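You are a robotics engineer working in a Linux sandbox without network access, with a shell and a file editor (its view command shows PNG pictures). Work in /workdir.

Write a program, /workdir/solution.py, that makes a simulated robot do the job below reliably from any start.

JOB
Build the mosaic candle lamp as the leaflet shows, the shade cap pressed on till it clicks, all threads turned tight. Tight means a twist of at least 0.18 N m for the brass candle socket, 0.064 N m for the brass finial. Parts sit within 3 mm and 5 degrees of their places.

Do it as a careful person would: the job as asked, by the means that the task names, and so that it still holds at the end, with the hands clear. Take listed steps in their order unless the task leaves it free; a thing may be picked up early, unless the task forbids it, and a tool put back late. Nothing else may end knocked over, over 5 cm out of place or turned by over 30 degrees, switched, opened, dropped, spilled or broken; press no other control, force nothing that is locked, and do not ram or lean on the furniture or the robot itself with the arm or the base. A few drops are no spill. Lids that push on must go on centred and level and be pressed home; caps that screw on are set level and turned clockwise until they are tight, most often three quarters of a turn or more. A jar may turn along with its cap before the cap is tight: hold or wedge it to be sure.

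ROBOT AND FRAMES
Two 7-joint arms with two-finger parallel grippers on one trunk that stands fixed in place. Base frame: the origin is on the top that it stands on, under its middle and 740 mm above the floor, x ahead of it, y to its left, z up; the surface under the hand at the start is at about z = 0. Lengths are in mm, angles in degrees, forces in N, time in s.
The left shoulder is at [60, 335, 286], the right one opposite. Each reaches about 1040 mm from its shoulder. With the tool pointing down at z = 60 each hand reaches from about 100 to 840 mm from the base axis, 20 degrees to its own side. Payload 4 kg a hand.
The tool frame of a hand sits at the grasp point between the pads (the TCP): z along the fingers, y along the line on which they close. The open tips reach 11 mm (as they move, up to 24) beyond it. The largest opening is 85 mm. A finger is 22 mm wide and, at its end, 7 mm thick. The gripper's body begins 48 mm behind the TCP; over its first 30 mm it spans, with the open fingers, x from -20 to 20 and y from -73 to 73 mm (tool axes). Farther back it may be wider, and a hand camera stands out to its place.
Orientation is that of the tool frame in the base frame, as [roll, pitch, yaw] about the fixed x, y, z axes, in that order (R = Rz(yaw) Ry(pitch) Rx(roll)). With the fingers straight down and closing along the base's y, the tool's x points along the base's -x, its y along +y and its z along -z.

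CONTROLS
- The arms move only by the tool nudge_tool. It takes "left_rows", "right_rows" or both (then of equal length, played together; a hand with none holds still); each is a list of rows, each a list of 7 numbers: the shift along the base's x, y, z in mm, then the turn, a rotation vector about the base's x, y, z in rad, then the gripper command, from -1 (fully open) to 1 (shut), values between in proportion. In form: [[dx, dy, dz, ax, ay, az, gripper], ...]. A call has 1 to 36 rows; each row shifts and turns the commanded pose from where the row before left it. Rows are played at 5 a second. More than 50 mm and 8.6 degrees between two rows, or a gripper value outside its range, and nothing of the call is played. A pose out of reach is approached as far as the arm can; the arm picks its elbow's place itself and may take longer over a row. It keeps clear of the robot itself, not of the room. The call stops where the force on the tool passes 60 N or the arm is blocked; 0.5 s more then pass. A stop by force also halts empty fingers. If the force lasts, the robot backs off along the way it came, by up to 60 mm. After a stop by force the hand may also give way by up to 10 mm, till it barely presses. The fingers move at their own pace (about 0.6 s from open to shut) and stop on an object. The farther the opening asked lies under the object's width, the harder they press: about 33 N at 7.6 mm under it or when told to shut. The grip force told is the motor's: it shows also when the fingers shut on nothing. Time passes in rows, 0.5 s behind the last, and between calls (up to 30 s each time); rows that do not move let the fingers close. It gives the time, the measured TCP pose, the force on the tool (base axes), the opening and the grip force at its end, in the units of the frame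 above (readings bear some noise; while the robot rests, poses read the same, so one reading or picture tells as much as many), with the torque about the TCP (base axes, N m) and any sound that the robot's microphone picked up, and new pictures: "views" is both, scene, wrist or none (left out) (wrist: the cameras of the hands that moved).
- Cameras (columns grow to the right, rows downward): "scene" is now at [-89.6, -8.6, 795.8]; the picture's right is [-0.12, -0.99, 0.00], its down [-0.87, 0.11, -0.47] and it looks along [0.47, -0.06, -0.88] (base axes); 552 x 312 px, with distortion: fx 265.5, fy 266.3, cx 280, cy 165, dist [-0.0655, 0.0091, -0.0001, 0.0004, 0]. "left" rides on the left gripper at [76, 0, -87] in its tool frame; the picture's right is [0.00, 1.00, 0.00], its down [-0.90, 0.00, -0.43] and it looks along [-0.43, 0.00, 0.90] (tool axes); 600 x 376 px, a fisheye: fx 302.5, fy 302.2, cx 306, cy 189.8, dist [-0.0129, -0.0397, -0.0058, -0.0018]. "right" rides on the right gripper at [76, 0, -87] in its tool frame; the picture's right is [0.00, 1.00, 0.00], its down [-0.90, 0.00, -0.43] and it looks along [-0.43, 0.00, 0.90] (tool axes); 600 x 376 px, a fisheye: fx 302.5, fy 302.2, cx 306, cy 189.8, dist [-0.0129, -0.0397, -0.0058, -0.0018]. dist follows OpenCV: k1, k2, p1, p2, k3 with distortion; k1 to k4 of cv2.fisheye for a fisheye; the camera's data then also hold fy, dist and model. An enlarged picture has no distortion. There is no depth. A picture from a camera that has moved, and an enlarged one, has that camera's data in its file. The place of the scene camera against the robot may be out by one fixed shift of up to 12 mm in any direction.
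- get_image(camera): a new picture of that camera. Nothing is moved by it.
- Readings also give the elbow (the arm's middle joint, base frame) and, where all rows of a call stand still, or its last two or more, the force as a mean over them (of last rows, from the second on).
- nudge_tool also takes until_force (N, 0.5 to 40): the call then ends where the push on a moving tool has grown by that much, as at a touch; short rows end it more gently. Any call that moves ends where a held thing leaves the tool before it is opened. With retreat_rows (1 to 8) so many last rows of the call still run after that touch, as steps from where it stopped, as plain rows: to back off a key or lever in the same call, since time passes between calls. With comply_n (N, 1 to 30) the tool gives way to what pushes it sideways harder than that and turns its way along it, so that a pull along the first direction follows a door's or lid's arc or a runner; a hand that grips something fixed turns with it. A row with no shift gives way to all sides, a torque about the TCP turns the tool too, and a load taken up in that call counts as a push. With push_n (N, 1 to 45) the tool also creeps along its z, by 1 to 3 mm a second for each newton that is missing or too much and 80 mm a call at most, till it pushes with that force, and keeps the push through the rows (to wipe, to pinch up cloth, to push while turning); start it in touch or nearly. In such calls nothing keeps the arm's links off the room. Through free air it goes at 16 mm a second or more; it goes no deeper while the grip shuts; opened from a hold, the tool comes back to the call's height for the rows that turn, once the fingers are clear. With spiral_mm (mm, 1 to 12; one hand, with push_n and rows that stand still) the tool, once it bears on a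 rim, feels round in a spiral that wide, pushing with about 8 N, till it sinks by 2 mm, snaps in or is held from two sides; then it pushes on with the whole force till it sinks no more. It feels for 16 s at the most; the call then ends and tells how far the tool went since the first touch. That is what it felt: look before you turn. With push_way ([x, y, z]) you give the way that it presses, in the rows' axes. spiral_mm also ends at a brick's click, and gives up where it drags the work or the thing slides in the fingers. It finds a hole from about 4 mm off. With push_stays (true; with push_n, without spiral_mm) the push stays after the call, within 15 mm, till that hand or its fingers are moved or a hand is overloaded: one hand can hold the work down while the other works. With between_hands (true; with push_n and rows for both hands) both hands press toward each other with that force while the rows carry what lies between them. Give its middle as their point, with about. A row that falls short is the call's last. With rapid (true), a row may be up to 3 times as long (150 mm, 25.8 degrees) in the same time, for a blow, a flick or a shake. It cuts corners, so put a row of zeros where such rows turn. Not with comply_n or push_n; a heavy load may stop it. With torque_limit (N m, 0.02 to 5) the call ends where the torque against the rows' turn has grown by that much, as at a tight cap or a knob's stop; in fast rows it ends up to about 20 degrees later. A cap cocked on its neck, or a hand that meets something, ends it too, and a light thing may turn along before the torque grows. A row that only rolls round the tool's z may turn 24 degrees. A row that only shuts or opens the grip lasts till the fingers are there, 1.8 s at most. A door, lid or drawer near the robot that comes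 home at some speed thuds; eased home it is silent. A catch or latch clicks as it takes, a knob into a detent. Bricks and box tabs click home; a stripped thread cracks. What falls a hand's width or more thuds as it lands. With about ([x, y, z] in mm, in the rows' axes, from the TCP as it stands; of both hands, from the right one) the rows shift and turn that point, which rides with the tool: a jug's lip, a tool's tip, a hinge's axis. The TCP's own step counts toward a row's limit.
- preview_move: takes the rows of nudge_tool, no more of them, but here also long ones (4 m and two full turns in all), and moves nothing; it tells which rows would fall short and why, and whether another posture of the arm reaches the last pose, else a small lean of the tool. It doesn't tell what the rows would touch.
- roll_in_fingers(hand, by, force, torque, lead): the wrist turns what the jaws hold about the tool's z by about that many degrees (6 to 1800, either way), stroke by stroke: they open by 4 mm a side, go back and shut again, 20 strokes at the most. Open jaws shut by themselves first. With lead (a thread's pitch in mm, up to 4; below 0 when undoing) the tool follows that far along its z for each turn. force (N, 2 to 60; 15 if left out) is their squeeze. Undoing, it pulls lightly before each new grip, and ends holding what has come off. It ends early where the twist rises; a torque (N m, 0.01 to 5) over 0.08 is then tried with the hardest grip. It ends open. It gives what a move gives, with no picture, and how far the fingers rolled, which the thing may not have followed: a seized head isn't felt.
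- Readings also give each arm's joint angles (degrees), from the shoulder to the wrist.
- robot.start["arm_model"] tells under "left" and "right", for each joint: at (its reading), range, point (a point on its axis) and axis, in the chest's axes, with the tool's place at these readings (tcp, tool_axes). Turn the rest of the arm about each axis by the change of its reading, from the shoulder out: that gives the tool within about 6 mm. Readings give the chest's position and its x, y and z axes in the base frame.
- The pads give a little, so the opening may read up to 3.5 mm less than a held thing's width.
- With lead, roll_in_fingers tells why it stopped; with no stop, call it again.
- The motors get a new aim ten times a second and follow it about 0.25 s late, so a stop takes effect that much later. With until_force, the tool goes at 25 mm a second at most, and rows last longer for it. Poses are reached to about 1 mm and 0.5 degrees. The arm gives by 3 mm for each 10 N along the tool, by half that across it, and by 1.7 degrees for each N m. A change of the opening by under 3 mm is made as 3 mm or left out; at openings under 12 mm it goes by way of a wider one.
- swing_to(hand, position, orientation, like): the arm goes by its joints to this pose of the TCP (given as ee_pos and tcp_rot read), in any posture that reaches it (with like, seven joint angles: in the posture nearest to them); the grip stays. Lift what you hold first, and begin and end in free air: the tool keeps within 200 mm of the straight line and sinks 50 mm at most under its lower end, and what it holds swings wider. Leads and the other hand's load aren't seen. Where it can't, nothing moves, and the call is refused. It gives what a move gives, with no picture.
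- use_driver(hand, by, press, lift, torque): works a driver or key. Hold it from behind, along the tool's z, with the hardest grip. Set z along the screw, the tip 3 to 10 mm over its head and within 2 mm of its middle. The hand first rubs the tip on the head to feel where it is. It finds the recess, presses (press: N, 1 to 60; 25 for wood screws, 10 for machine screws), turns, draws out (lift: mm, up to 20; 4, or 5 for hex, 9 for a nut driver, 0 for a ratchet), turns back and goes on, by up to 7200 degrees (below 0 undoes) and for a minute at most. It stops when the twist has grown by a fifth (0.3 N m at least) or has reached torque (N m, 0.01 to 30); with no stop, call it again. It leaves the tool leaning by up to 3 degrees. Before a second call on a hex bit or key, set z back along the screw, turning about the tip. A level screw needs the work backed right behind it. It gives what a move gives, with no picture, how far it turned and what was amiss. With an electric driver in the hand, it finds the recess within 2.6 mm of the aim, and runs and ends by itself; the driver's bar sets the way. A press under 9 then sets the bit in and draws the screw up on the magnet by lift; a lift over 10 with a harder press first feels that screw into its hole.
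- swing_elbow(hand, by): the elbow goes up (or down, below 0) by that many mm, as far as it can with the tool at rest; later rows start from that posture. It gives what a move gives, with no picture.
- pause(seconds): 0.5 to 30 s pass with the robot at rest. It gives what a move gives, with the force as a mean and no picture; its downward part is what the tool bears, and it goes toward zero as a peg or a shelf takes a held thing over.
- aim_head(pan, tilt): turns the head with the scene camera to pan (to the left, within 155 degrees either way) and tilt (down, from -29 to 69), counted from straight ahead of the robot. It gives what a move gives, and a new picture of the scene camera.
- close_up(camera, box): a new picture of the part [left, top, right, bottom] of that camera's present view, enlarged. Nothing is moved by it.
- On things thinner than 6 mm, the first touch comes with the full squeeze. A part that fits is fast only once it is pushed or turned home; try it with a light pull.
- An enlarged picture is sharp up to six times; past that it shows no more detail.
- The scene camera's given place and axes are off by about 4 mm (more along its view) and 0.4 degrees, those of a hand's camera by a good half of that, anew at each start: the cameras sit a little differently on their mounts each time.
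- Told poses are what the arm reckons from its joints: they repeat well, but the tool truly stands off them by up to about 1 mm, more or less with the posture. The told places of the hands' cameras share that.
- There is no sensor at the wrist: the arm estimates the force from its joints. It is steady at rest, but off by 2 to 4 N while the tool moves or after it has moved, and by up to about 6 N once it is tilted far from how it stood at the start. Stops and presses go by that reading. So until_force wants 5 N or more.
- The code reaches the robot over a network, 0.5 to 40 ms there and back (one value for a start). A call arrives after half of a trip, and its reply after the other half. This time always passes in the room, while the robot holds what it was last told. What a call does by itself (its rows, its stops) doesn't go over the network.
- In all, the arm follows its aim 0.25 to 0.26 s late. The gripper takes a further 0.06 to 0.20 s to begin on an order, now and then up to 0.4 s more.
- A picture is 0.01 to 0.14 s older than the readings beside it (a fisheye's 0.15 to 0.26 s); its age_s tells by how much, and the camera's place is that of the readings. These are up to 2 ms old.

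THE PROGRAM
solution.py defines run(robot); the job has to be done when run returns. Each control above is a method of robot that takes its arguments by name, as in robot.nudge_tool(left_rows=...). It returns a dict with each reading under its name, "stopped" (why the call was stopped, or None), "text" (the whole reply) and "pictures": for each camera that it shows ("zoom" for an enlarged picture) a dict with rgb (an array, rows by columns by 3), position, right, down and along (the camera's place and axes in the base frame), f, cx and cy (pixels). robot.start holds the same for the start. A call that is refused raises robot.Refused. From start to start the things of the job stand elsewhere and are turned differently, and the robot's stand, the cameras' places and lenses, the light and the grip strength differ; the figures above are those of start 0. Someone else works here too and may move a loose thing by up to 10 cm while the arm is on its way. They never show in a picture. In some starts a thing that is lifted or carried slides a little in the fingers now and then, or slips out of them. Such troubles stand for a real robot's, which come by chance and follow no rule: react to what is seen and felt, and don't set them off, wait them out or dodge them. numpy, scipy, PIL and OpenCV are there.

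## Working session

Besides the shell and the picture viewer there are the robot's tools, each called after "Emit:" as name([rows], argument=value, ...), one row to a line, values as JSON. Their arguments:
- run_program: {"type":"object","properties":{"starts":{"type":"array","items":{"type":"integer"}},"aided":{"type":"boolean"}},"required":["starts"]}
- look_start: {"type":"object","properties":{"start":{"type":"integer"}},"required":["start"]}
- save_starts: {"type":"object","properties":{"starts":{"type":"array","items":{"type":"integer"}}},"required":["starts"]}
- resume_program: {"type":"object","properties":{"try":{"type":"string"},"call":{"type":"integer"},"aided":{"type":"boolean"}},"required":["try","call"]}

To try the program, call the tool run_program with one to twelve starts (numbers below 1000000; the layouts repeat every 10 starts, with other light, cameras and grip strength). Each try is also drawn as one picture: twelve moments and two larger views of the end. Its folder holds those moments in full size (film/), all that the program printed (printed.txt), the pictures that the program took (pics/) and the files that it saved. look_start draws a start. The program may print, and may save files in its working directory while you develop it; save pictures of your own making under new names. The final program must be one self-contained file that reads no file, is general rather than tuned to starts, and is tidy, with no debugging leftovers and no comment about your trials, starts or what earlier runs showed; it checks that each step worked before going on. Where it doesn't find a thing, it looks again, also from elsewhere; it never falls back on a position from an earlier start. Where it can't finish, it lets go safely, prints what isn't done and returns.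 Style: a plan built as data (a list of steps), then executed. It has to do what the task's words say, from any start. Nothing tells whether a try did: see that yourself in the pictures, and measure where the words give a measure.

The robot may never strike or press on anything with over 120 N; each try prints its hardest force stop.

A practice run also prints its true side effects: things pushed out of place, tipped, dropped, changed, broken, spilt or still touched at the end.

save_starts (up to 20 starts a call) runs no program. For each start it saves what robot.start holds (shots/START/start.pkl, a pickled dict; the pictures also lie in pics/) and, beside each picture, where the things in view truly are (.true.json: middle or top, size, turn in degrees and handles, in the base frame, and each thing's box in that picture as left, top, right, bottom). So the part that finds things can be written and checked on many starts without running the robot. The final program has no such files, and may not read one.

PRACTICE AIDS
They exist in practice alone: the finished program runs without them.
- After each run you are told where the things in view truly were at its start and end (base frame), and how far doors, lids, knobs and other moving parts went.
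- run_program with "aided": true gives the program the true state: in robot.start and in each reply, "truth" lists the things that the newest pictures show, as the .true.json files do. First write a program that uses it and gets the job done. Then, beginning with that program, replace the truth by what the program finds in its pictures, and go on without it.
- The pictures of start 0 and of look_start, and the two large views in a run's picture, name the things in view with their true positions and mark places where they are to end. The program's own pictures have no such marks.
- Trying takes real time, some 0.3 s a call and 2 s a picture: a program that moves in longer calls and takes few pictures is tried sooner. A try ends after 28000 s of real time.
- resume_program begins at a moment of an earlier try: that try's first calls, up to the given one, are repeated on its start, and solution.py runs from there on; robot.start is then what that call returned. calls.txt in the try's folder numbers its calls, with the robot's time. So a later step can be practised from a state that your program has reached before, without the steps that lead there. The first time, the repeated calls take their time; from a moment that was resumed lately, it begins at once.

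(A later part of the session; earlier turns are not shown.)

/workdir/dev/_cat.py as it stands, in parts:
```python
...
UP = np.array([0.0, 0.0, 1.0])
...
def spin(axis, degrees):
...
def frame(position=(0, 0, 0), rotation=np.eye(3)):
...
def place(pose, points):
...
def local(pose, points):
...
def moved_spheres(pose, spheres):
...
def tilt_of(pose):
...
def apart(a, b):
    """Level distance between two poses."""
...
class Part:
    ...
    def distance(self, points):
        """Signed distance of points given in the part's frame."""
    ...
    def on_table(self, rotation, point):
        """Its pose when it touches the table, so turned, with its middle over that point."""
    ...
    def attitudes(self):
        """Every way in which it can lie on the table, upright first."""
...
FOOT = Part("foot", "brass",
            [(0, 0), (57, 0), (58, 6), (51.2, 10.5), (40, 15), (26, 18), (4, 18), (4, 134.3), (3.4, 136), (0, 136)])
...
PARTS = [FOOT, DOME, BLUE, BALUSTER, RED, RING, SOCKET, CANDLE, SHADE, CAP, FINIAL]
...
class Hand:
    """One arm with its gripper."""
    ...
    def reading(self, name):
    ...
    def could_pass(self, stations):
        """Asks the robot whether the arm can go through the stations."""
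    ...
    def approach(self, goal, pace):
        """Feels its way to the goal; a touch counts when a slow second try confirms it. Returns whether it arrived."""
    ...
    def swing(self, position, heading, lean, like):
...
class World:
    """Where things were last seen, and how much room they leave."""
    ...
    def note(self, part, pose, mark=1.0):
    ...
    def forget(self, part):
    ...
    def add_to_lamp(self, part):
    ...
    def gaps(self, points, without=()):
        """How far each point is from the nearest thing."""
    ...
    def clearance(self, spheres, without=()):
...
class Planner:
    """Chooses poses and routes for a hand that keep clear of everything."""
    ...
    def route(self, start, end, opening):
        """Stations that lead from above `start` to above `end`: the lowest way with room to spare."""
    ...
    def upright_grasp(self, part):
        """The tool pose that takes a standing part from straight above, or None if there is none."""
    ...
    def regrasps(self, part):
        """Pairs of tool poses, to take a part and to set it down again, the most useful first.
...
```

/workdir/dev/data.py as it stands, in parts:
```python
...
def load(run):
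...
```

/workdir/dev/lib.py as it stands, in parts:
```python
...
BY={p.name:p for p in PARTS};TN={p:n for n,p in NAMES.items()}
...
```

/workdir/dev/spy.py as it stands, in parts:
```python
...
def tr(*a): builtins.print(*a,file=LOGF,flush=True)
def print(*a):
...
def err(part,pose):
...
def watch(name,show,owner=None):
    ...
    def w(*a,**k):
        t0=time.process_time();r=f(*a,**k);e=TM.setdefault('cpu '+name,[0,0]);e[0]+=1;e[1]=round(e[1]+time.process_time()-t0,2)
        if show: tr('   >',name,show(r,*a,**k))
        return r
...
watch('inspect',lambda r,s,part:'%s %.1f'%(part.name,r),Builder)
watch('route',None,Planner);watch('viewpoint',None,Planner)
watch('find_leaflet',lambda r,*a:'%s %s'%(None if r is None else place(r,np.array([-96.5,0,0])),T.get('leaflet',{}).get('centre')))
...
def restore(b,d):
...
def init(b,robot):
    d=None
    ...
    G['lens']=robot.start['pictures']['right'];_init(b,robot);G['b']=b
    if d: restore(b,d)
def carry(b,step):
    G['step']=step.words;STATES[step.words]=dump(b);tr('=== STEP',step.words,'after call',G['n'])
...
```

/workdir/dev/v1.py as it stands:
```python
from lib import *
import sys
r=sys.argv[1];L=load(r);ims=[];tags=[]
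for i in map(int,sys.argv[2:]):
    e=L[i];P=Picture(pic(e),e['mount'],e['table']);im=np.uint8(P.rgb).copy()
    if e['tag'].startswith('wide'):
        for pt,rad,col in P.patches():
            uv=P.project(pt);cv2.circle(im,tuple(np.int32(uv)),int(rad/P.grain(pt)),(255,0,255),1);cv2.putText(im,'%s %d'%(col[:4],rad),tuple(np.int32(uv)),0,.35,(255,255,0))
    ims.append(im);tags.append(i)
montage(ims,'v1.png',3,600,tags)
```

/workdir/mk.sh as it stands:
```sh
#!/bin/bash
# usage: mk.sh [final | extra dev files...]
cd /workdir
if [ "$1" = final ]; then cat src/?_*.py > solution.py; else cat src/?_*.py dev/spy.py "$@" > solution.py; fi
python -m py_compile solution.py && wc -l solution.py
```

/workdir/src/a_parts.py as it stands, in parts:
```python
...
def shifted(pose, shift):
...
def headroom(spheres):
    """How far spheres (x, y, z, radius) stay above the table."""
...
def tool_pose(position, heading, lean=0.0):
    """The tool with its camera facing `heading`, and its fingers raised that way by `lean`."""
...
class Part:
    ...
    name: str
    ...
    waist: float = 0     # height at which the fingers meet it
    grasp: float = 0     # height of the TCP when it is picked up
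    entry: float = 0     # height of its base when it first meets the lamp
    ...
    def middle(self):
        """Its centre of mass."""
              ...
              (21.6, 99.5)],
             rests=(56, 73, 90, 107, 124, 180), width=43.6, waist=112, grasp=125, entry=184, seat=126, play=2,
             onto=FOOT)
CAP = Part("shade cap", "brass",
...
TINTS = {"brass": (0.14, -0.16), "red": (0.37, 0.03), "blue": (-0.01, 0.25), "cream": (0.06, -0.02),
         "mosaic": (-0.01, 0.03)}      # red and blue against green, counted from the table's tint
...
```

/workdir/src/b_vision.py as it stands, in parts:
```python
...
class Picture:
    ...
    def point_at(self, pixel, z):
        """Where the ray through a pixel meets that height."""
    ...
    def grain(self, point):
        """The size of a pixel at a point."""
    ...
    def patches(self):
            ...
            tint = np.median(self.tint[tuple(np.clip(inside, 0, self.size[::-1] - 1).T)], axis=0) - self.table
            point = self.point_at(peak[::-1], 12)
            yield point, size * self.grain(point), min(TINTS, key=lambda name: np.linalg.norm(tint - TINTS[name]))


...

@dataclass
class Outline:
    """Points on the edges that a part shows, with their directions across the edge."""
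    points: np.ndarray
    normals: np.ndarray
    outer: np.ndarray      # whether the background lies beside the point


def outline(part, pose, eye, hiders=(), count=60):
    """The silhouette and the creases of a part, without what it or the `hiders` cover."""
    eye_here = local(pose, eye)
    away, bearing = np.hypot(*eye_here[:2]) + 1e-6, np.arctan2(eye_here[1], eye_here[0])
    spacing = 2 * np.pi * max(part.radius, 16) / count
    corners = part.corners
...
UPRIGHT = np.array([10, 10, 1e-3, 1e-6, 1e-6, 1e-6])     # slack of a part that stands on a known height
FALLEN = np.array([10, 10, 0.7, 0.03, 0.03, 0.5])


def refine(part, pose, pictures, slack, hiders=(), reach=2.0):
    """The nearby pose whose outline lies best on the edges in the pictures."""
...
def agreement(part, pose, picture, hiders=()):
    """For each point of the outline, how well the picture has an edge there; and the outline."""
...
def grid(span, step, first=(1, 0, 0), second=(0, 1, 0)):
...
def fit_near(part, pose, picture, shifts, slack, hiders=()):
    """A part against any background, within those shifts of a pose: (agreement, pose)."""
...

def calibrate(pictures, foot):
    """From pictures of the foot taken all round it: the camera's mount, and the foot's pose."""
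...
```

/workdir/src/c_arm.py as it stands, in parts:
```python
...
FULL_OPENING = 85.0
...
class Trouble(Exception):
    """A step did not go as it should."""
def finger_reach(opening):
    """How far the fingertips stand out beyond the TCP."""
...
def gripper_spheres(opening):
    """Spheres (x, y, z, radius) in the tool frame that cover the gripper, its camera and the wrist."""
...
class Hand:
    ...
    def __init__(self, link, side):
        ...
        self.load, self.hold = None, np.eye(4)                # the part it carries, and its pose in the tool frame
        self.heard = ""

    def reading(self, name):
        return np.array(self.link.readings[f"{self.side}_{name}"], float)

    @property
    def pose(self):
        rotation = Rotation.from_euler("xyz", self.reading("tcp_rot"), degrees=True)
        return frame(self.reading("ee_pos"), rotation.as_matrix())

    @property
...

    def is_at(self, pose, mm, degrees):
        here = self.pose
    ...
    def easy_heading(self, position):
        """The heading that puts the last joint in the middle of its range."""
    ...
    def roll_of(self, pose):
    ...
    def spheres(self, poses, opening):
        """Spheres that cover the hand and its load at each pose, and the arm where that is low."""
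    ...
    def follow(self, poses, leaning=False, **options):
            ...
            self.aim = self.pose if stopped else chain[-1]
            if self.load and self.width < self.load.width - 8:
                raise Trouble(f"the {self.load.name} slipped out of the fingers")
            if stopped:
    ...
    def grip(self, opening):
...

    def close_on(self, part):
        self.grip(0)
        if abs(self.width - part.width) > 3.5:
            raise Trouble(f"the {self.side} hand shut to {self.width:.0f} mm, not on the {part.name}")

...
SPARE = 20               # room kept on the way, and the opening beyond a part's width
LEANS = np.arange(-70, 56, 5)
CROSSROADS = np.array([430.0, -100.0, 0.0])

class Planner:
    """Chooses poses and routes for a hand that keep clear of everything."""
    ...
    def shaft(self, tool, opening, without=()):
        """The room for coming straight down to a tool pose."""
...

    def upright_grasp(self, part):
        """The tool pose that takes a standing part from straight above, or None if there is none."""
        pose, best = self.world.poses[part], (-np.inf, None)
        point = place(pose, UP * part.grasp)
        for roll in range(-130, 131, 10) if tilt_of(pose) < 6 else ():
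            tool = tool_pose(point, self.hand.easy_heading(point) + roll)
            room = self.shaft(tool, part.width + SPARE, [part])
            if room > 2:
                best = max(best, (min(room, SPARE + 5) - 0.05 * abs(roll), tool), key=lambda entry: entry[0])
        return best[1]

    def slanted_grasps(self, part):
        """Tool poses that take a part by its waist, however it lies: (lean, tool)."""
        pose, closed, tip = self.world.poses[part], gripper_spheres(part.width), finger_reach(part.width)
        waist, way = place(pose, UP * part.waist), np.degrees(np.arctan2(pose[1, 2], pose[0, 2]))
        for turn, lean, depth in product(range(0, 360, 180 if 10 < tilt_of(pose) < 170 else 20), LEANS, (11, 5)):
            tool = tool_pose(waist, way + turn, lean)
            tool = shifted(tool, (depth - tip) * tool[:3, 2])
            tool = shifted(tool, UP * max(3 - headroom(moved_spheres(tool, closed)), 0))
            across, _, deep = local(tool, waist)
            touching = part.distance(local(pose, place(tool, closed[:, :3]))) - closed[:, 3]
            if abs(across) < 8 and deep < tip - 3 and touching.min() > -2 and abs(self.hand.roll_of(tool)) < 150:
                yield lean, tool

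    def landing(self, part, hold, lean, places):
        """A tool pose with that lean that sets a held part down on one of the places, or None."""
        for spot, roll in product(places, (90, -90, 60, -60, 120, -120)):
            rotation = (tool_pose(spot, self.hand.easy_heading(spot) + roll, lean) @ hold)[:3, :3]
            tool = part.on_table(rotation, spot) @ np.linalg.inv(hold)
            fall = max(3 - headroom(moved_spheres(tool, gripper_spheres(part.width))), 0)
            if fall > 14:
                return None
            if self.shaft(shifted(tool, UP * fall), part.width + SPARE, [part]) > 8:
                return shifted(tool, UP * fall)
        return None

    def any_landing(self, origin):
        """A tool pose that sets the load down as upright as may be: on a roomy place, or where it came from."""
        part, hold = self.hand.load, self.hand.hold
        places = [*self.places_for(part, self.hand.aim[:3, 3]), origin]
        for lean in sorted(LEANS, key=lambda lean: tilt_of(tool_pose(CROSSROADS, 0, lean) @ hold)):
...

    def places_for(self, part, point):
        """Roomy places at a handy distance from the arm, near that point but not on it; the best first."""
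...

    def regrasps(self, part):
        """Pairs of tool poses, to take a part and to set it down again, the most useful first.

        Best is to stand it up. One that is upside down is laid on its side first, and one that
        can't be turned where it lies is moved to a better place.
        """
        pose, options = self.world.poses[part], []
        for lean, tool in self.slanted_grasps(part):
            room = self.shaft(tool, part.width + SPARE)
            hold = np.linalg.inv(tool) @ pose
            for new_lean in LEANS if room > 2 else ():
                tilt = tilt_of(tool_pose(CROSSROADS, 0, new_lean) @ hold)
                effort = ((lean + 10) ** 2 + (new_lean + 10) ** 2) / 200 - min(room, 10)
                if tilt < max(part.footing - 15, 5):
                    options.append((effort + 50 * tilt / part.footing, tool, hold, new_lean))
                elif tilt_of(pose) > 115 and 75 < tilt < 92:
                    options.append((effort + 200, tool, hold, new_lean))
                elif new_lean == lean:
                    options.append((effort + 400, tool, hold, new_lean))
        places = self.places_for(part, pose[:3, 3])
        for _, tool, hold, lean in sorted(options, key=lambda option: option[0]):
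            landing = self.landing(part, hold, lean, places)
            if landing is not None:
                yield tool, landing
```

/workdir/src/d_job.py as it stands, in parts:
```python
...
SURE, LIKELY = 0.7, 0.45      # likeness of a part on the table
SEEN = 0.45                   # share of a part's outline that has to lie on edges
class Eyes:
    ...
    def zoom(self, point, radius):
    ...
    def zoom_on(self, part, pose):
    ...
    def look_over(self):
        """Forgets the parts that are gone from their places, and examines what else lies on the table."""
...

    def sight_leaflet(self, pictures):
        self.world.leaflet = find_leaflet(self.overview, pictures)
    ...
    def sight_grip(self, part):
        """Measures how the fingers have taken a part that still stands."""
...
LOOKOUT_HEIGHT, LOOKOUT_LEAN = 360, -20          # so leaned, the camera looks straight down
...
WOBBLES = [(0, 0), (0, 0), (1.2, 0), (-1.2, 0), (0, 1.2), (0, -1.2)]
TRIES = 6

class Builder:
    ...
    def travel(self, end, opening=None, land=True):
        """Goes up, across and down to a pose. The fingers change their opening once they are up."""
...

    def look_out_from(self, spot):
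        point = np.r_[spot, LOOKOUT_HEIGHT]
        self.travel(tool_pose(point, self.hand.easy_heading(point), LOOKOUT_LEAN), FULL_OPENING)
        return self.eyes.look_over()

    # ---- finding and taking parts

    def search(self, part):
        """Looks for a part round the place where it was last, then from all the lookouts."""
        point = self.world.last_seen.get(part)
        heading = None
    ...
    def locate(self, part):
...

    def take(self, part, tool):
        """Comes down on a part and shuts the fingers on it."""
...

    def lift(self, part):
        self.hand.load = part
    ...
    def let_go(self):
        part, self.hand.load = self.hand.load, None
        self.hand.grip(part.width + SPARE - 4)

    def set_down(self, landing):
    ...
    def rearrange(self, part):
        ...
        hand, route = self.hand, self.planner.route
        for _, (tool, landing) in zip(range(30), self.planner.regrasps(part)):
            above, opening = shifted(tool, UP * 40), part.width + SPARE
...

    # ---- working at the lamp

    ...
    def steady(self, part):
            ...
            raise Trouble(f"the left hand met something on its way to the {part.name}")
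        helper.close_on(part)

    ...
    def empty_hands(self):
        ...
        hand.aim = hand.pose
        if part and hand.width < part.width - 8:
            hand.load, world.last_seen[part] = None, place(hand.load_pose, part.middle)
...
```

```bash
cd /workdir/dev && sed -n 101,125p ../runs/025_start1020/trace.txt | cut -c1-170; sed -n 408,414p ../runs/025_start1020/trace.txt | cut -c1-220; python v1.py 025_start1020 $(sed -n 101,125p ../runs/025_start1020/trace.txt | grep -o "pic[0-9]*" | cut -c4- | head -6)
```

```text
## While trying to slide the dome onto the rod: the dome is not on the lamp.
  #73 99.7 r 1 [547.4, -195.0, 184.6] [-180, 0, -43] F [0.7, -0.9, -1.6] Tz 0.08 w 85.0 0 q [21, 32, 9, 85, -6, 62, -54] grip<empty_hands<carry   
  #74 102.5 r 11 [506.8, -156.4, 180.3] [180, 0, 37] F [0.9, -0.6, -1.7] Tz -0.02 w 85.0 0 q [14, 30, -11, 91, 7, 60, 10] travel<search<locate   
  #76 pic34 get_image wide<look_over<search<locate<fetch<put_on
  #77 pic35 close_up look_over<search<locate<fetch<put_on
   > recognise upright of 6 at [ 573.5 -189.6]: dome 0.38 [ 574.3 -192.8   -0. ] err [-0.7  0.2 -4.5] tilt 0.0/11
   > recognise fallen of 1 at [ 573.5 -189.6]: dome 0.38 [ 574.3 -192.8   -0. ] err [-0.7  0.2 -4.5] tilt 0.0/11
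  #78 pic36 close_up look_over<search<locate<fetch<put_on
   > recognise upright of 6 at [258.7 -23.6]: shade ring 0.94 [252.2 -21.7  -0. ] err [ 0.2  1.3 -0. ] tilt 0.0/0
   > recognise fallen of 1 at [258.7 -23.6]: dome 0.54 [273.  -27.5  26.4] err [-290.4  162.5    9.5] tilt 92.2/11
  #79 108.9 r 13 [506.7, -158.0, 300.0] [-180, 0, -54] F [1.5, -0.2, -0.9] Tz 0.07 w 85.0 0 q [27, 24, 10, 78, -4, 79, -71] travel<search<locate   
  #81 pic37 get_image wide<look_over<search<locate<fetch<put_on
  #82 pic38 close_up look_over<search<locate<fetch<put_on
   > recognise upright of 6 at [256.  -24.3]: shade ring 0.97 [251.5 -21.8   0. ] err [-0.5  1.2  0. ] tilt 0.0/0
   > recognise fallen of 1 at [256.  -24.3]: dome 0.45 [266.  -29.4  26.1] err [-297.1  162.4    9.5] tilt 90.2/11
  #83 114.1 r 12 [576.9, -211.9, 360.4] [-180, -20, 28] F [0.6, 0.0, -1.1] Tz -0.14 w 85.0 0 q [5, 16, -6, 81, -6, 63, 20] travel<look_out_from<search   
  #85 pic39 get_image wide<look_over<look_out_from<search<locate<fetch<put_on
  #86 pic40 close_up look_over<look_out_from<search<locate<fetch<put_on
   > recognise upright of 6 at [257.6 -20.9]: shade ring 0.54 [252.3 -21.5   0. ] err [0.3 1.5 0. ] tilt 0.0/0
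   > recognise fallen of 1 at [257.6 -20.9]: dome 0.46 [267.9 -25.8  26. ] err [-295.4  169.9    9.4] tilt 90.6/11
  #87 118.8 r 10 [322.4, 43.5, 360.1] [180, -20, 70] F [1.0, -0.4, -0.5] Tz 0.13 w 85.0 0 q [28, 8, -26, 93, -2, 61, 18] travel<look_out_from<search   
  #89 pic41 get_image wide<look_over<look_out_from<search<locate<fetch<put_on
  #90 pic42 close_up look_over<look_out_from<search<locate<fetch<put_on
   > recognise upright of 6 at [253.6 -21. ]: shade ring 1.07 [253.1 -22.4   0. ] err [1.1 0.6 0. ] tilt 0.0/0
   > recognise fallen of 1 at [253.6 -21. ]: dome 0.57 [258.8 -15.6  26. ] err [-308.2  186.3    9.5] tilt 89.8/11
  #277 pic148 close_up look_over<look_out_from<search<locate<fetch<put_on
   > recognise upright of 1 at [ 510.9 -349.9]: shade 0.11 [ 498.3 -302.1    0. ] err [ 362.3 -353.1    0. ] tilt 0.0/0
   > recognise fallen of 1 at [ 510.9 -349.9]: shade 0.38 [ 547.7 -344.7   66. ] err [ 354.3 -391.7   -6. ] tilt 102.7/0
  #278 442.2 r 11 [679.8, -380.1, 359.6] [180, -20, 11] F [-0.1, 1.1, -0.6] Tz -0.09 w 85.0 0 q [140, -42, 110, 63, 41, 78, -7] travel<look_out_from<search   
  #280 pic149 get_image wide<look_over<look_out_from<search<locate<fetch<put_on
  #281 446.9 r 18 [473.0, 49.9, 360.0] [-180, -20, 56] F [-0.2, -0.8, 0.2] Tz -0.06 w 85.0 0 q [175, -44, 90, 77, 51, 80, -20] travel<look_out_from<search   
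## While trying to slide the dome onto the rod: the right hand did not arrive: it fell short.
```

View /workdir/pics/v1.png

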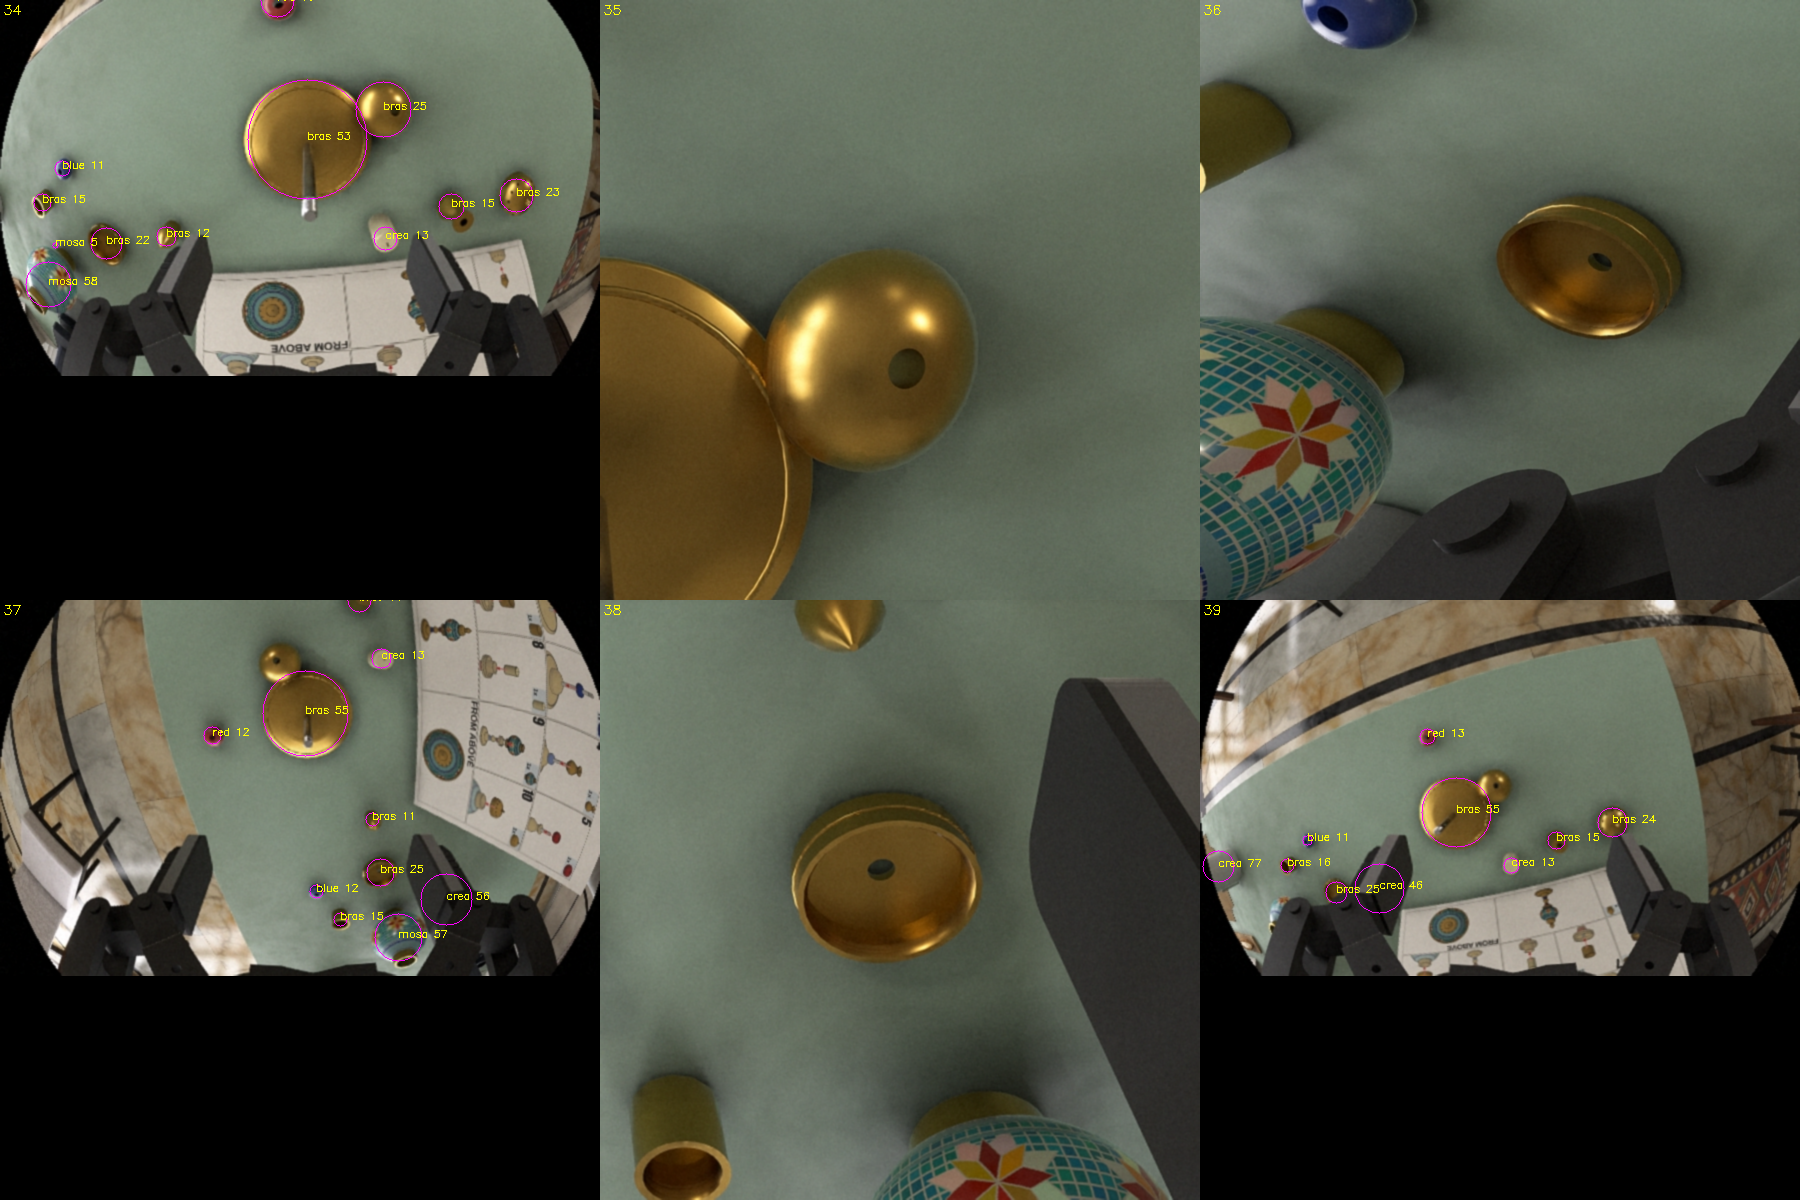

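```bash
cd /workdir/dev && sed -n 101,414p ../runs/025_start1020/trace.txt | grep "travel<" | sed -E 's/F \[[^]]*\] Tz \S+ w \S+ \S+//' | cut -c1-130 | head -24
```

```text
  #74 102.5 r 11 [506.8, -156.4, 180.3] [180, 0, 37]  q [14, 30, -11, 91, 7, 60, 10] travel<search<locate   
  #79 108.9 r 13 [506.7, -158.0, 300.0] [-180, 0, -54]  q [27, 24, 10, 78, -4, 79, -71] travel<search<locate   
  #83 114.1 r 12 [576.9, -211.9, 360.4] [-180, -20, 28]  q [5, 16, -6, 81, -6, 63, 20] travel<look_out_from<search   
  #87 118.8 r 10 [322.4, 43.5, 360.1] [180, -20, 70]  q [28, 8, -26, 93, -2, 61, 18] travel<look_out_from<search   
  #92 123.7 r 6 [450.8, -90.7, 359.9] [-180, -20, 47]  q [14, 7, -14, 93, -6, 61, 21] travel<look_out_from<search   
  #97 136.7 r 11 [679.3, -380.1, 360.3] [180, -20, 11]  q [-7, 29, 2, 61, -8, 71, 21] travel<look_out_from<search   
  #100 141.9 r 18 [400.7, 200.5, 360.2] [-180, -20, 72]  q [44, 32, -20, 58, 6, 72, 12] travel<look_out_from<search   
  #107 158.9 r 7 [200.3, 119.7, 360.2] [180, -20, 88]  q [44, 10, -29, 91, -1, 61, 16] travel<look_out_from<search   
  #115 177.5 r 8 [259.2, -129.9, 360.1] [180, -20, 61]  q [28, -18, -5, 114, -12, 66, 31] travel<look_out_from<search   
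  #121 192.3 r 12 [480.7, -480.4, 360.6] [-180, -20, -4]  q [2, 5, 29, 96, -11, 62, 27] travel<look_out_from<search   
  #126 198.3 r 11 [506.5, -156.3, 179.5] [180, 0, 37]  q [28, 30, 11, 91, -6, 60, 21] travel<search<locate   
  #131 204.9 r 13 [506.8, -158.0, 299.0] [-180, 0, -53]  q [42, 26, 34, 79, -14, 80, -62] travel<search<locate   
  #135 210.2 r 12 [577.2, -212.2, 360.1] [180, -20, 29]  q [21, 16, 17, 82, -13, 64, 26] travel<look_out_from<search   
  #139 214.4 r 7 [574.6, -192.8, 127.8] [180, 0, 30]  q [24, 40, 16, 84, -12, 58, 25] travel<look_at<locate   
  #144 219.1 r 3 [573.5, -191.3, 180.8] [180, 0, 30]  q [25, 37, 18, 80, -12, 66, 25] travel<search<locate   
  #149 225.6 r 13 [573.6, -192.7, 299.7] [-180, 0, -60]  q [36, 34, 41, 66, -22, 86, -59] travel<search<locate   
  #152 229.8 r 13 [577.5, -212.4, 360.0] [-180, -20, 28]  q [24, 16, 22, 81, -15, 65, 28] travel<look_out_from<search   
  #155 233.7 r 11 [322.1, 42.7, 359.2] [180, -20, 70]  q [49, 6, -1, 94, -8, 61, 23] travel<look_out_from<search   
  #159 237.8 r 6 [451.3, -90.2, 359.8] [-180, -20, 47]  q [40, 6, 15, 94, -11, 62, 26] travel<look_out_from<search   
  #163 246.7 r 11 [679.8, -380.0, 360.3] [-180, -20, 11]  q [8, 31, 30, 62, -24, 74, 30] travel<look_out_from<search   
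  #166 252.1 r 18 [399.2, 200.3, 360.0] [180, -20, 72]  q [58, 30, 8, 59, -11, 72, 22] travel<look_out_from<search   
  #173 270.4 r 7 [200.1, 119.1, 360.0] [180, -20, 88]  q [67, 8, -1, 92, -8, 61, 22] travel<look_out_from<search   
  #180 285.4 r 8 [260.0, -129.4, 360.5] [-180, -20, 61]  q [57, -19, 13, 114, -2, 65, 18] travel<look_out_from<search   
  #185 295.2 r 12 [480.4, -480.9, 359.8] [180, -20, -4]  q [33, 6, 65, 97, -16, 63, 32] travel<look_out_from<search   
```

```bash
cd /workdir/dev && nproc && cat > mc.py <<'E'
from lib import *
import sys,time,multiprocessing as mp
class Lk: readings={'right_tcp_rot':[180,0,0],'right_ee_pos':[400,0,300]}
def world_of(s):
    d=pickle.load(open(f'../runs/024_start{s}/states.pkl','rb'))['slide the dome onto the rod'];W=World()
    for n,v in d['poses'].items(): W.note(BY[n],v)
    W.bare=d['bare'];W.lamp=[FOOT];t=d['T']['leaflet'];R=spin(UP,t['yaw']-90);W.leaflet=frame(np.r_[t['centre'][:2],0]+R[:,0]*96.5,R);return W
def one(a):
    s,k=a;rng=np.random.default_rng(k*100+s);W=world_of(s);i=rng.integers(1,11);part=PARTS[i]
    for p in PARTS[1:i]: W.add_to_lamp(p)
    a,b=W.poses[part][:3,3],W.poses[FOOT][:3,3];W.forget(part)
    for _ in range(100):
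        pt=a+(b-a)*rng.random()+np.r_[rng.normal(0,45,2),0];A=part.attitudes();pose=part.on_table(A[rng.integers(len(A))] if rng.random()<.75 else (A[0] if rng.random()<.5 else A[-1]),pt)
        if W.clearance(moved_spheres(pose,part.spheres))>0 and W.gaps(place(pose,part.middle)[None])[0]>part.radius*.8: break
    W.note(part,pose);H=Hand(Lk,'right');P=Planner(H,W);t0=time.time()
    def ok(): return P.upright_grasp(part) is not None or next(P.regrasps(part),None) is not None
    r=ok();out=''
    if not r:
        m=place(pose,part.middle);near=sorted([(round(o.distance(local(W.poses[o],m[None]))[0]),o.name) for o in W.poses if o is not part])[:2]
        lf=local(W.leaflet,m).round();fix=None
        for d_,n in near:
            if BY[n] not in W.lamp:
                g=P.upright_grasp(BY[n]) is not None;W.forget(BY[n]);fix=(n,g,ok())
                if fix[2]: break
        out=f'{s} {part.name} tilt {tilt_of(pose):.0f} at {m[:2].round()} near {near} leaf {lf[:2]} fix {fix}'
    return r,out,time.time()-t0
if __name__=='__main__':
    with mp.Pool(os.cpu_count()) as p: R=p.map(one,[(s,k) for s in range(1010,1020) for k in range(int(sys.argv[1]))])
    print(np.mean([r[0] for r in R]),'cpu',np.percentile([r[2] for r in R],[50,90,100]).round(1))
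    for r in R:
        if not r[0]: print(r[1])
E
OMP_NUM_THREADS=1 timeout 560 python mc.py 25
```

```text
2
0.888 cpu [0.2 0.7 1.3]
1010 shade tilt 180 at [296. -53.] near [(60, 'finial'), (137, 'foot')] leaf [ 62. 284.] fix ('finial', False, False)
1010 red bead tilt 70 at [448. -64.] near [(21, 'foot'), (52, 'dome')] leaf [168. 174.] fix None
1010 shade tilt 124 at [376. -32.] near [(72, 'finial'), (89, 'foot')] leaf [135. 246.] fix ('finial', True, False)
1010 shade tilt 124 at [160.  69.] near [(239, 'finial'), (314, 'foot')] leaf [ 43. 466.] fix ('finial', True, False)
1010 shade tilt 180 at [202.  13.] near [(174, 'finial'), (252, 'foot')] leaf [ 37. 396.] fix ('finial', True, False)
1010 finial tilt 83 at [ 405. -216.] near [(27, 'foot'), (58, 'dome')] leaf [34. 90.] fix None
1011 shade cap tilt 90 at [ 456. -240.] near [(34, 'foot'), (60, 'dome')] leaf [ 71. 145.] fix None
1011 shade tilt 107 at [ 289. -121.] near [(57, 'finial'), (152, 'foot')] leaf [ 19. 344.] fix ('finial', False, True)
1011 dome tilt 90 at [ 545. -196.] near [(29, 'foot'), (34, 'candle')] leaf [168. 122.] fix ('candle', True, True)
1011 finial tilt 118 at [ 403. -205.] near [(30, 'foot'), (62, 'dome')] leaf [ 53. 206.] fix None
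1012 finial tilt 118 at [249. -24.] near [(39, 'foot'), (71, 'dome')] leaf [ 43. 159.] fix None
1012 shade tilt 107 at [ 81. 102.] near [(201, 'finial'), (265, 'foot')] leaf [ -4. 363.] fix ('finial', True, False)
1012 candle tilt 90 at [ 383. -131.] near [(26, 'foot'), (58, 'dome')] leaf [ 76. -10.] fix None
1012 shade tilt 124 at [174.  88.] near [(108, 'finial'), (182, 'foot')] leaf [ 57. 293.] fix ('finial', True, False)
1013 shade tilt 124 at [ 208. -124.] near [(149, 'finial'), (199, 'foot')] leaf [ 84. 355.] fix ('finial', True, False)
1013 dome tilt 150 at [ 637. -273.] near [(31, 'shade cap'), (93, 'red bead')] leaf [209. -82.] fix ('shade cap', True, True)
1013 finial tilt 118 at [518. -57.] near [(22, 'foot'), (53, 'dome')] leaf [317. 139.] fix None
1014 finial tilt 83 at [ 353. -108.] near [(68, 'foot'), (100, 'dome')] leaf [ 73. 271.] fix None
1014 red bead tilt 110 at [402. -14.] near [(16, 'shade ring'), (72, 'foot')] leaf [172. 308.] fix ('shade ring', True, True)
1014 baluster tilt 99 at [ 700. -350.] near [(24, 'shade cap'), (149, 'candle')] leaf [ 169. -140.] fix ('shade cap', True, True)
1014 shade cap tilt 90 at [ 490. -198.] near [(30, 'foot'), (54, 'dome')] leaf [114. 113.] fix None
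1015 red bead tilt 110 at [307. -99.] near [(26, 'foot'), (57, 'dome')] leaf [ 14. 296.] fix None
1017 finial tilt 118 at [ 362. -123.] near [(21, 'foot'), (52, 'dome')] leaf [ 86. 311.] fix None
1017 finial tilt 118 at [ 393. -215.] near [(18, 'foot'), (49, 'dome')] leaf [ 51. 221.] fix None
1018 shade tilt 180 at [255. -59.] near [(115, 'finial'), (216, 'foot')] leaf [168. 357.] fix ('finial', True, False)
1019 finial tilt 118 at [ 346. -160.] near [(14, 'foot'), (44, 'dome')] leaf [ 34. 304.] fix None
1019 finial tilt 118 at [ 331. -213.] near [(47, 'foot'), (79, 'dome')] leaf [ -9. 271.] fix None
1019 baluster tilt 60 at [ 511. -260.] near [(19, 'candle'), (90, 'foot')] leaf [109. 127.] fix ('candle', True, True)
```

```bash
cd /workdir && cp -r src src_025 && python - <<'E'
def edit(p,*pairs):
    s=open(p).read()
    for a,b in pairs:
        assert s.count(a)==1,(p,a,s.count(a))
        s=s.replace(a,b)
    open(p,'w').write(s)
def between(p,a,b):
    s=open(p).read();i=s.index(a);return s[i:s.index(b,i)] if b else s[i:]
edit('src/a_parts.py',
('''    grasp: float = 0 ''','''    collars: tuple = ()  # other places (height, width) at which they can hold it
    grasp: float = 0 '''),
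('''width=43.6, waist=112, grasp=125, entry=184, seat=126, play=2,
             onto=FOOT)''','''width=43.6, waist=112, collars=((7, 47.5),), grasp=125, entry=184,
             seat=126, play=2, onto=FOOT)'''))
edit('src/b_vision.py',
('''            point = self.point_at(peak[::-1], 12)
            yield point, size * self.grain(point), min(TINTS, key=lambda name: np.linalg.norm(tint - TINTS[name]))
''','''            colour = min(TINTS, key=lambda name: np.linalg.norm(tint - TINTS[name]))
            point = self.point_at(peak[::-1], np.median([part.middle[2] for part in PARTS if part.colour == colour]))
            yield point, size * self.grain(point), colour
'''))
p='src/c_arm.py'
edit(p,
('''        self.heard = ""

''','''        self.held_width, self.heard = 0.0, ""

'''),
('''            if self.load and self.width < self.load.width - 8:
''','''            if self.lost_load:
'''),
('''    def is_at(self, pose, mm, degrees):''','''    @property
    def lost_load(self):
        return self.load is not None and self.width < self.held_width - 8

    def is_at(self, pose, mm, degrees):'''),
('''    def close_on(self, part):
        self.grip(0)
        if abs(self.width - part.width) > 3.5:
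''','''    def close_on(self, part, width, tolerance=3.5):
        self.grip(0)
        self.held_width = self.width
        if abs(self.width - width) > tolerance:
'''),
('''class Planner:''','''@dataclass
class Grasp:
    tool: np.ndarray
    width: float
    lean: float = 0
    firm: bool = True      # whether the part keeps its attitude in it

    @property
    def opening(self):
        return min(self.width + (SPARE if self.firm else SPARE / 2), FULL_OPENING)


class Planner:'''),
(between(p,'    def upright_grasp','    def places_for'),'''    def upright_grasp(self, part):
        """The grasp that takes a standing part from straight above, or None if there is none."""
        pose, best = self.world.poses[part], (-np.inf, None)
        point = place(pose, UP * part.grasp)
        for roll in range(-130, 131, 10) if tilt_of(pose) < 6 else ():
            grasp = Grasp(tool_pose(point, self.hand.easy_heading(point) + roll), part.width)
            room = self.shaft(grasp.tool, grasp.opening, [part])
            if room > 2:
                best = max(best, (min(room, SPARE + 5) - 0.05 * abs(roll), grasp), key=lambda entry: entry[0])
        return best[1]

    def slanted_grasps(self, part):
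        """Grasps of a part however it lies: firmly across its axis, or loosely in any other direction."""
        pose = self.world.poses[part]
        way, standing = np.degrees(np.arctan2(pose[1, 2], pose[0, 2])), not 10 < tilt_of(pose) < 170
        for turn in range(0, 360, 20):
            firm, closing = standing or turn % 180 == 0, spin(UP, way + turn)[:, 1] @ pose[:3, :3]
            spots = ([(part.waist, part.width), *part.collars] if firm
                     else [(part.middle[2], 2 * abs((part.spheres[:, :3] - part.middle) @ closing).max())])
            for (height, width), lean, depth in product(spots, LEANS if firm else LEANS[2::4], (11, 5)):
                point, closed, tip = place(pose, UP * height), gripper_spheres(width), finger_reach(width)
                tool = tool_pose(point, way + turn, lean)
                tool = shifted(tool, (depth - tip) * tool[:3, 2])
                tool = shifted(tool, UP * max(3 - headroom(moved_spheres(tool, closed)), 0))
                across, _, deep = local(tool, point)
                free = (part.distance(local(pose, place(tool, closed[:, :3]))) - closed[:, 3]).min() > -2
                if free and abs(across) < 8 and deep < tip - 3 and abs(self.hand.roll_of(tool)) < 150:
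                    yield Grasp(tool, width, lean, firm)

    def landing(self, part, hold, width, lean, places):
        """A tool pose with that lean that sets a held part down on one of the places, or None."""
        for spot, roll in product(places, (90, -90, 60, -60, 120, -120)):
            rotation = (tool_pose(spot, self.hand.easy_heading(spot) + roll, lean) @ hold)[:3, :3]
            tool = part.on_table(rotation, spot) @ np.linalg.inv(hold)
            fall = max(3 - headroom(moved_spheres(tool, gripper_spheres(width))), 0)
            if fall > 14:
                return None
            if self.shaft(shifted(tool, UP * fall), width + SPARE, [part]) > 8:
                return shifted(tool, UP * fall)
        return None

    def any_landing(self, origin):
        """A tool pose that sets the load down as upright as may be: on a roomy place, or where it came from."""
        part, hold = self.hand.load, self.hand.hold
        places = [*self.places_for(part, self.hand.aim[:3, 3]), origin]
        for lean in sorted(LEANS, key=lambda lean: tilt_of(tool_pose(CROSSROADS, 0, lean) @ hold)):
            landing = self.landing(part, hold, self.hand.width, lean, places)
            if landing is not None:
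                return landing
        raise Trouble(f"there is no place to set the {part.name} down")

'''),
(between(p,'    def regrasps',None),'''    def regrasps(self, part):
        """Grasps of a part, each with a tool pose for setting it down again; the most useful first.

        Best is to stand it up. One that is upside down is laid on its side first, and one that
        can't be turned where it lies is moved to a better place.
        """
        pose, options = self.world.poses[part], []
        for grasp in self.slanted_grasps(part):
            room = self.shaft(grasp.tool, grasp.opening)
            hold = np.linalg.inv(grasp.tool) @ pose
            for lean in LEANS if room > 2 else ():
                tilt = tilt_of(tool_pose(CROSSROADS, 0, lean) @ hold)
                effort = ((grasp.lean + 10) ** 2 + (lean + 10) ** 2) / 200 - min(room, 10)
                if grasp.firm and tilt < max(part.footing - 15, 5):
                    options.append((effort + 50 * tilt / part.footing, grasp, hold, lean))
                elif grasp.firm and tilt_of(pose) > 100 and 70 < tilt < 92:
                    options.append((effort + 200, grasp, hold, lean))
                elif lean == grasp.lean:
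                    options.append((effort + 400 + 5 * grasp.width * (not grasp.firm), grasp, hold, lean))
        places = self.places_for(part, pose[:3, 3])
        for _, grasp, hold, lean in sorted(options, key=lambda option: option[0]):
            landing = self.landing(part, hold, grasp.width, lean, places)
            if landing is not None:
                yield grasp, landing
'''))
E
cd dev && OMP_NUM_THREADS=1 timeout 560 python mc.py 25
```

```text
0.988 cpu [0.4 1.  1.5]
1010 finial tilt 83 at [ 405. -216.] near [(27, 'foot'), (58, 'dome')] leaf [34. 90.] fix None
1011 finial tilt 118 at [ 403. -205.] near [(30, 'foot'), (62, 'dome')] leaf [ 53. 206.] fix None
1017 finial tilt 118 at [ 393. -215.] near [(18, 'foot'), (49, 'dome')] leaf [ 51. 221.] fix None
```

```bash
cd /workdir && cat > dev/ed.py <<'E'
def edit(p,*pairs):
    p='/workdir/'+p;s=open(p).read()
    for a,b in pairs:
        assert s.count(a)==1,(p,a,s.count(a))
        s=s.replace(a,b)
    open(p,'w').write(s)
def between(p,a,b):
    s=open('/workdir/'+p).read();i=s.index(a);return s[i:s.index(b,i)] if b else s[i:]
E
cd dev && python - <<'E'
from ed import *
edit('src/b_vision.py',('''FALLEN = np.array([10, 10, 0.7, 0.03, 0.03, 0.5])
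''','''FALLEN = np.array([10, 10, 0.7, 0.03, 0.03, 0.5])
LEANING = np.array([10, 10, 1.5, 0.06, 0.06, 0.5])
'''),
('''def calibrate(''','''def fit_on_foot(part, foot, picture, hiders):
    """A part that lies flat on the foot's slope or leans on its rim: (agreement, pose)."""
    fits = []
    for way, tilt in product(range(0, 360, 30), (0, 180)):
        slope = foot @ frame(UP * 24.3, spin(UP, way) @ spin([0, 1, 0], 13.5))
        guess = slope @ part.on_table(spin([0, 1, 0], tilt), np.array([FOOT.radius + 2, 0, 0]))
        fits.append(fit_near(part, guess, picture, grid(24, 1.5, *slope[:3, :2].T), LEANING, hiders))
    return max(fits, key=lambda fit: fit[0])


def calibrate('''))
p='src/d_job.py'
edit(p,
('''    def sight_leaflet(''','''    def still_there(self, part):
        pose = self.world.poses[part]
        return fit_near(part, pose, self.zoom_on(part, pose), grid(4, 0.8), UPRIGHT, self.hiders(part))[0] > 0.7 * SEEN

    def sight_leaflet('''),
('''TRIES = 6''','''TRIES = 8'''),
(between(p,'    def look_out_from','    # ---- finding'),'''    def look_out_from(self, spot):
        """Looks the table over from high up. An arm that has wound itself up on its way is set straight there."""
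        point, hand = np.r_[spot, LOOKOUT_HEIGHT], self.hand
        heading = hand.easy_heading(point)
        self.travel(tool_pose(point, heading, LOOKOUT_LEAN), FULL_OPENING)
        if abs(hand.reading("joint angles")[2]) > 40:
            hand.swing(point, heading, LOOKOUT_LEAN, like=[float(heading + 165), 20, 0, 80, 0, 70, 20])
        return self.eyes.look_over()

'''),
(between(p,'    def take(','    def lift('),'''    def locate_on_foot(self, part):
        """Looks for a part on the foot from three sides. Returns whether it lies there."""
        foot, hiders = self.world.poses[FOOT], self.eyes.hiders(part)
        pictures = [self.eyes.zoom(foot[:3, 3], 115) for _ in self.round_the_lamp(part)]
        for picture in pictures:
            pose = refine(part, fit_on_foot(part, foot, picture, hiders)[1], pictures, LEANING, hiders)
            matches = np.concatenate([agreement(part, pose, each, hiders)[0] for each in pictures])
            if matches.sum() > SEEN * max(len(matches), 100):
                self.world.note(part, pose, LIKELY)
                return True
        return False

    def take(self, part, grasp):
        """Comes down on a part, after a last look, and shuts the fingers on it."""
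        hand = self.hand
        self.travel(shifted(grasp.tool, UP * 40), grasp.opening)
        if not self.eyes.still_there(part):
            raise Trouble(f"the {part.name} is not where it was")
        if not hand.approach(grasp.tool, pace=5):
            raise Trouble(f"the fingers met something on their way to the {part.name}")
        hand.close_on(part, grasp.width, 3.5 if grasp.firm else grasp.width / 2)
        hand.hold = np.linalg.inv(hand.pose) @ self.world.poses[part]

'''),
('''        part, self.hand.load = self.hand.load, None
        self.hand.grip(part.width + SPARE - 4)
''','''        self.hand.load = None
        self.hand.grip(self.hand.width + SPARE - 4)
'''),
(between(p,'        for _, (tool, landing) in zip','    # ---- working at'),'''        for _, (grasp, landing) in zip(range(30), self.planner.regrasps(part)):
            above = shifted(grasp.tool, UP * 40)
            there, onward = route(hand.aim, above, grasp.opening), route(above, landing, grasp.opening)
            if hand.could_pass([*there, grasp.tool, *onward, landing]):
                self.take(part, grasp)
                self.lift(part)
                return self.set_down(landing)
        raise Trouble(f"the hand can't get at the {part.name}")

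    def fetch(self, part):
        """Takes a part upright: from the table, or from the lamp if it got stuck there."""
        for _ in range(7):
            pose = self.world.poses.get(part)
            try:
                if pose is None or apart(pose, self.world.poses[FOOT]) > 10:
                    self.locate(part)
            except Trouble:
                if not self.locate_on_foot(part):
                    raise
            grasp = self.planner.upright_grasp(part)
            if grasp is not None:
                self.take(part, grasp)
                self.eyes.sight_grip(part)
                return self.lift(part)
            self.rearrange(part)
        raise Trouble(f"the {part.name} would not stand up")

'''),
('''        helper.close_on(part)''','''        helper.close_on(part, part.width)'''),
('''        if part and hand.width < part.width - 8:''','''        if hand.lost_load:'''),
)
edit('dev/spy.py',("watch('route',None","watch('fit_on_foot',lambda r,part,*a:'BEST %s mark %.2f %s %s'%(part.name,r[0],r[1][:3,3],err(part,r[1])))\nwatch('still_there',lambda r,s,p:r,Eyes)\nwatch('route',None"),
("if show: tr('   >'","if show and not (name=='fit_near' and any(fr.name=='fit_on_foot' for fr in traceback.extract_stack())): tr('   >'"),
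("    if d: restore(b,d)\n","""    if d:
        restore(b,d);t=T['leaflet'];R=spin(UP,t['yaw']-90);b.world.leaflet=frame(np.r_[t['centre'][:2],0]+R[:,0]*96.5,R)
"""))
E
cd .. && echo "RESUME=('025_start1020','slide the dome onto the rod');del PLAN[5:]" > dev/res.py && ./mk.sh dev/res.py; grep -n "^7[2-4]\b" runs/025_start1020/calls.txt | cut -c1-150; head -3 runs/025_start1020/calls.txt | cut -c1-150
```

```text
1683 solution.py
72:72 98.8 s close_up
73:73 99.7 s nudge_tool
74:74 102.5 s nudge_tool
1 1.0 s nudge_tool
2 1.9 s nudge_tool
3 5.9 s swing_to
```

Emit:
resume_program(try="025_start1020", call=73, aided=true)

```text
start 1020: the program ran to its end; ended at 310 s after 130 calls; force stops 0; side effects: none; picture: runs/028_start1020/film.png
truly, at the start (base frame, mm): brass lamp foot middle [443.0, -140.0, 68.0], turned 146.0 degrees; brass dome middle [670.0, -230.0, 12.0], turned 109.0 degrees; blue bead middle [315.0, 72.0, 9.0], turned 103.0 degrees; brass baluster middle [544.0, -317.0, 22.0], turned 120.0 degrees; red bead middle [591.0, -65.0, 9.0], turned 107.0 degrees; brass shade ring middle [252.0, -23.0, 8.0], turned 169.0 degrees; short lamp candle middle [480.0, -271.0, 19.0], turned 161.0 degrees; mosaic lamp shade middle [136.0, 51.0, 59.0], turned 145.0 degrees; brass candle socket middle [235.0, 103.0, 15.0], turned -77.0 degrees; brass shade cap middle [612.0, -389.0, 18.0], turned -74.0 degrees; brass finial middle [338.0, -93.0, 20.0], turned -16.0 degrees; leaflet middle [368.0, -370.0, 133.0], turned 132.0 degrees
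truly, at the end (base frame, mm): brass lamp foot middle [506.0, -158.0, 68.0], turned 150.0 degrees; brass dome middle [506.0, -158.0, 30.0], turned 71.0 degrees; blue bead middle [506.0, -158.0, 51.0], turned 74.0 degrees; brass baluster middle [544.0, -317.0, 22.0], turned 120.0 degrees; red bead middle [591.0, -65.0, 9.0], turned 107.0 degrees; brass shade ring middle [252.0, -23.0, 8.0], turned 169.0 degrees; short lamp candle middle [480.0, -271.0, 19.0], turned 161.0 degrees; mosaic lamp shade middle [136.0, 51.0, 59.0], turned 145.0 degrees; brass candle socket middle [235.0, 103.0, 15.0], turned -77.0 degrees; brass shade cap middle [612.0, -389.0, 18.0], turned -74.0 degrees; brass finial middle [338.0, -93.0, 20.0], turned -16.0 degrees; leaflet middle [368.0, -370.0, 133.0], turned 132.0 degrees
The lamp is built.
```

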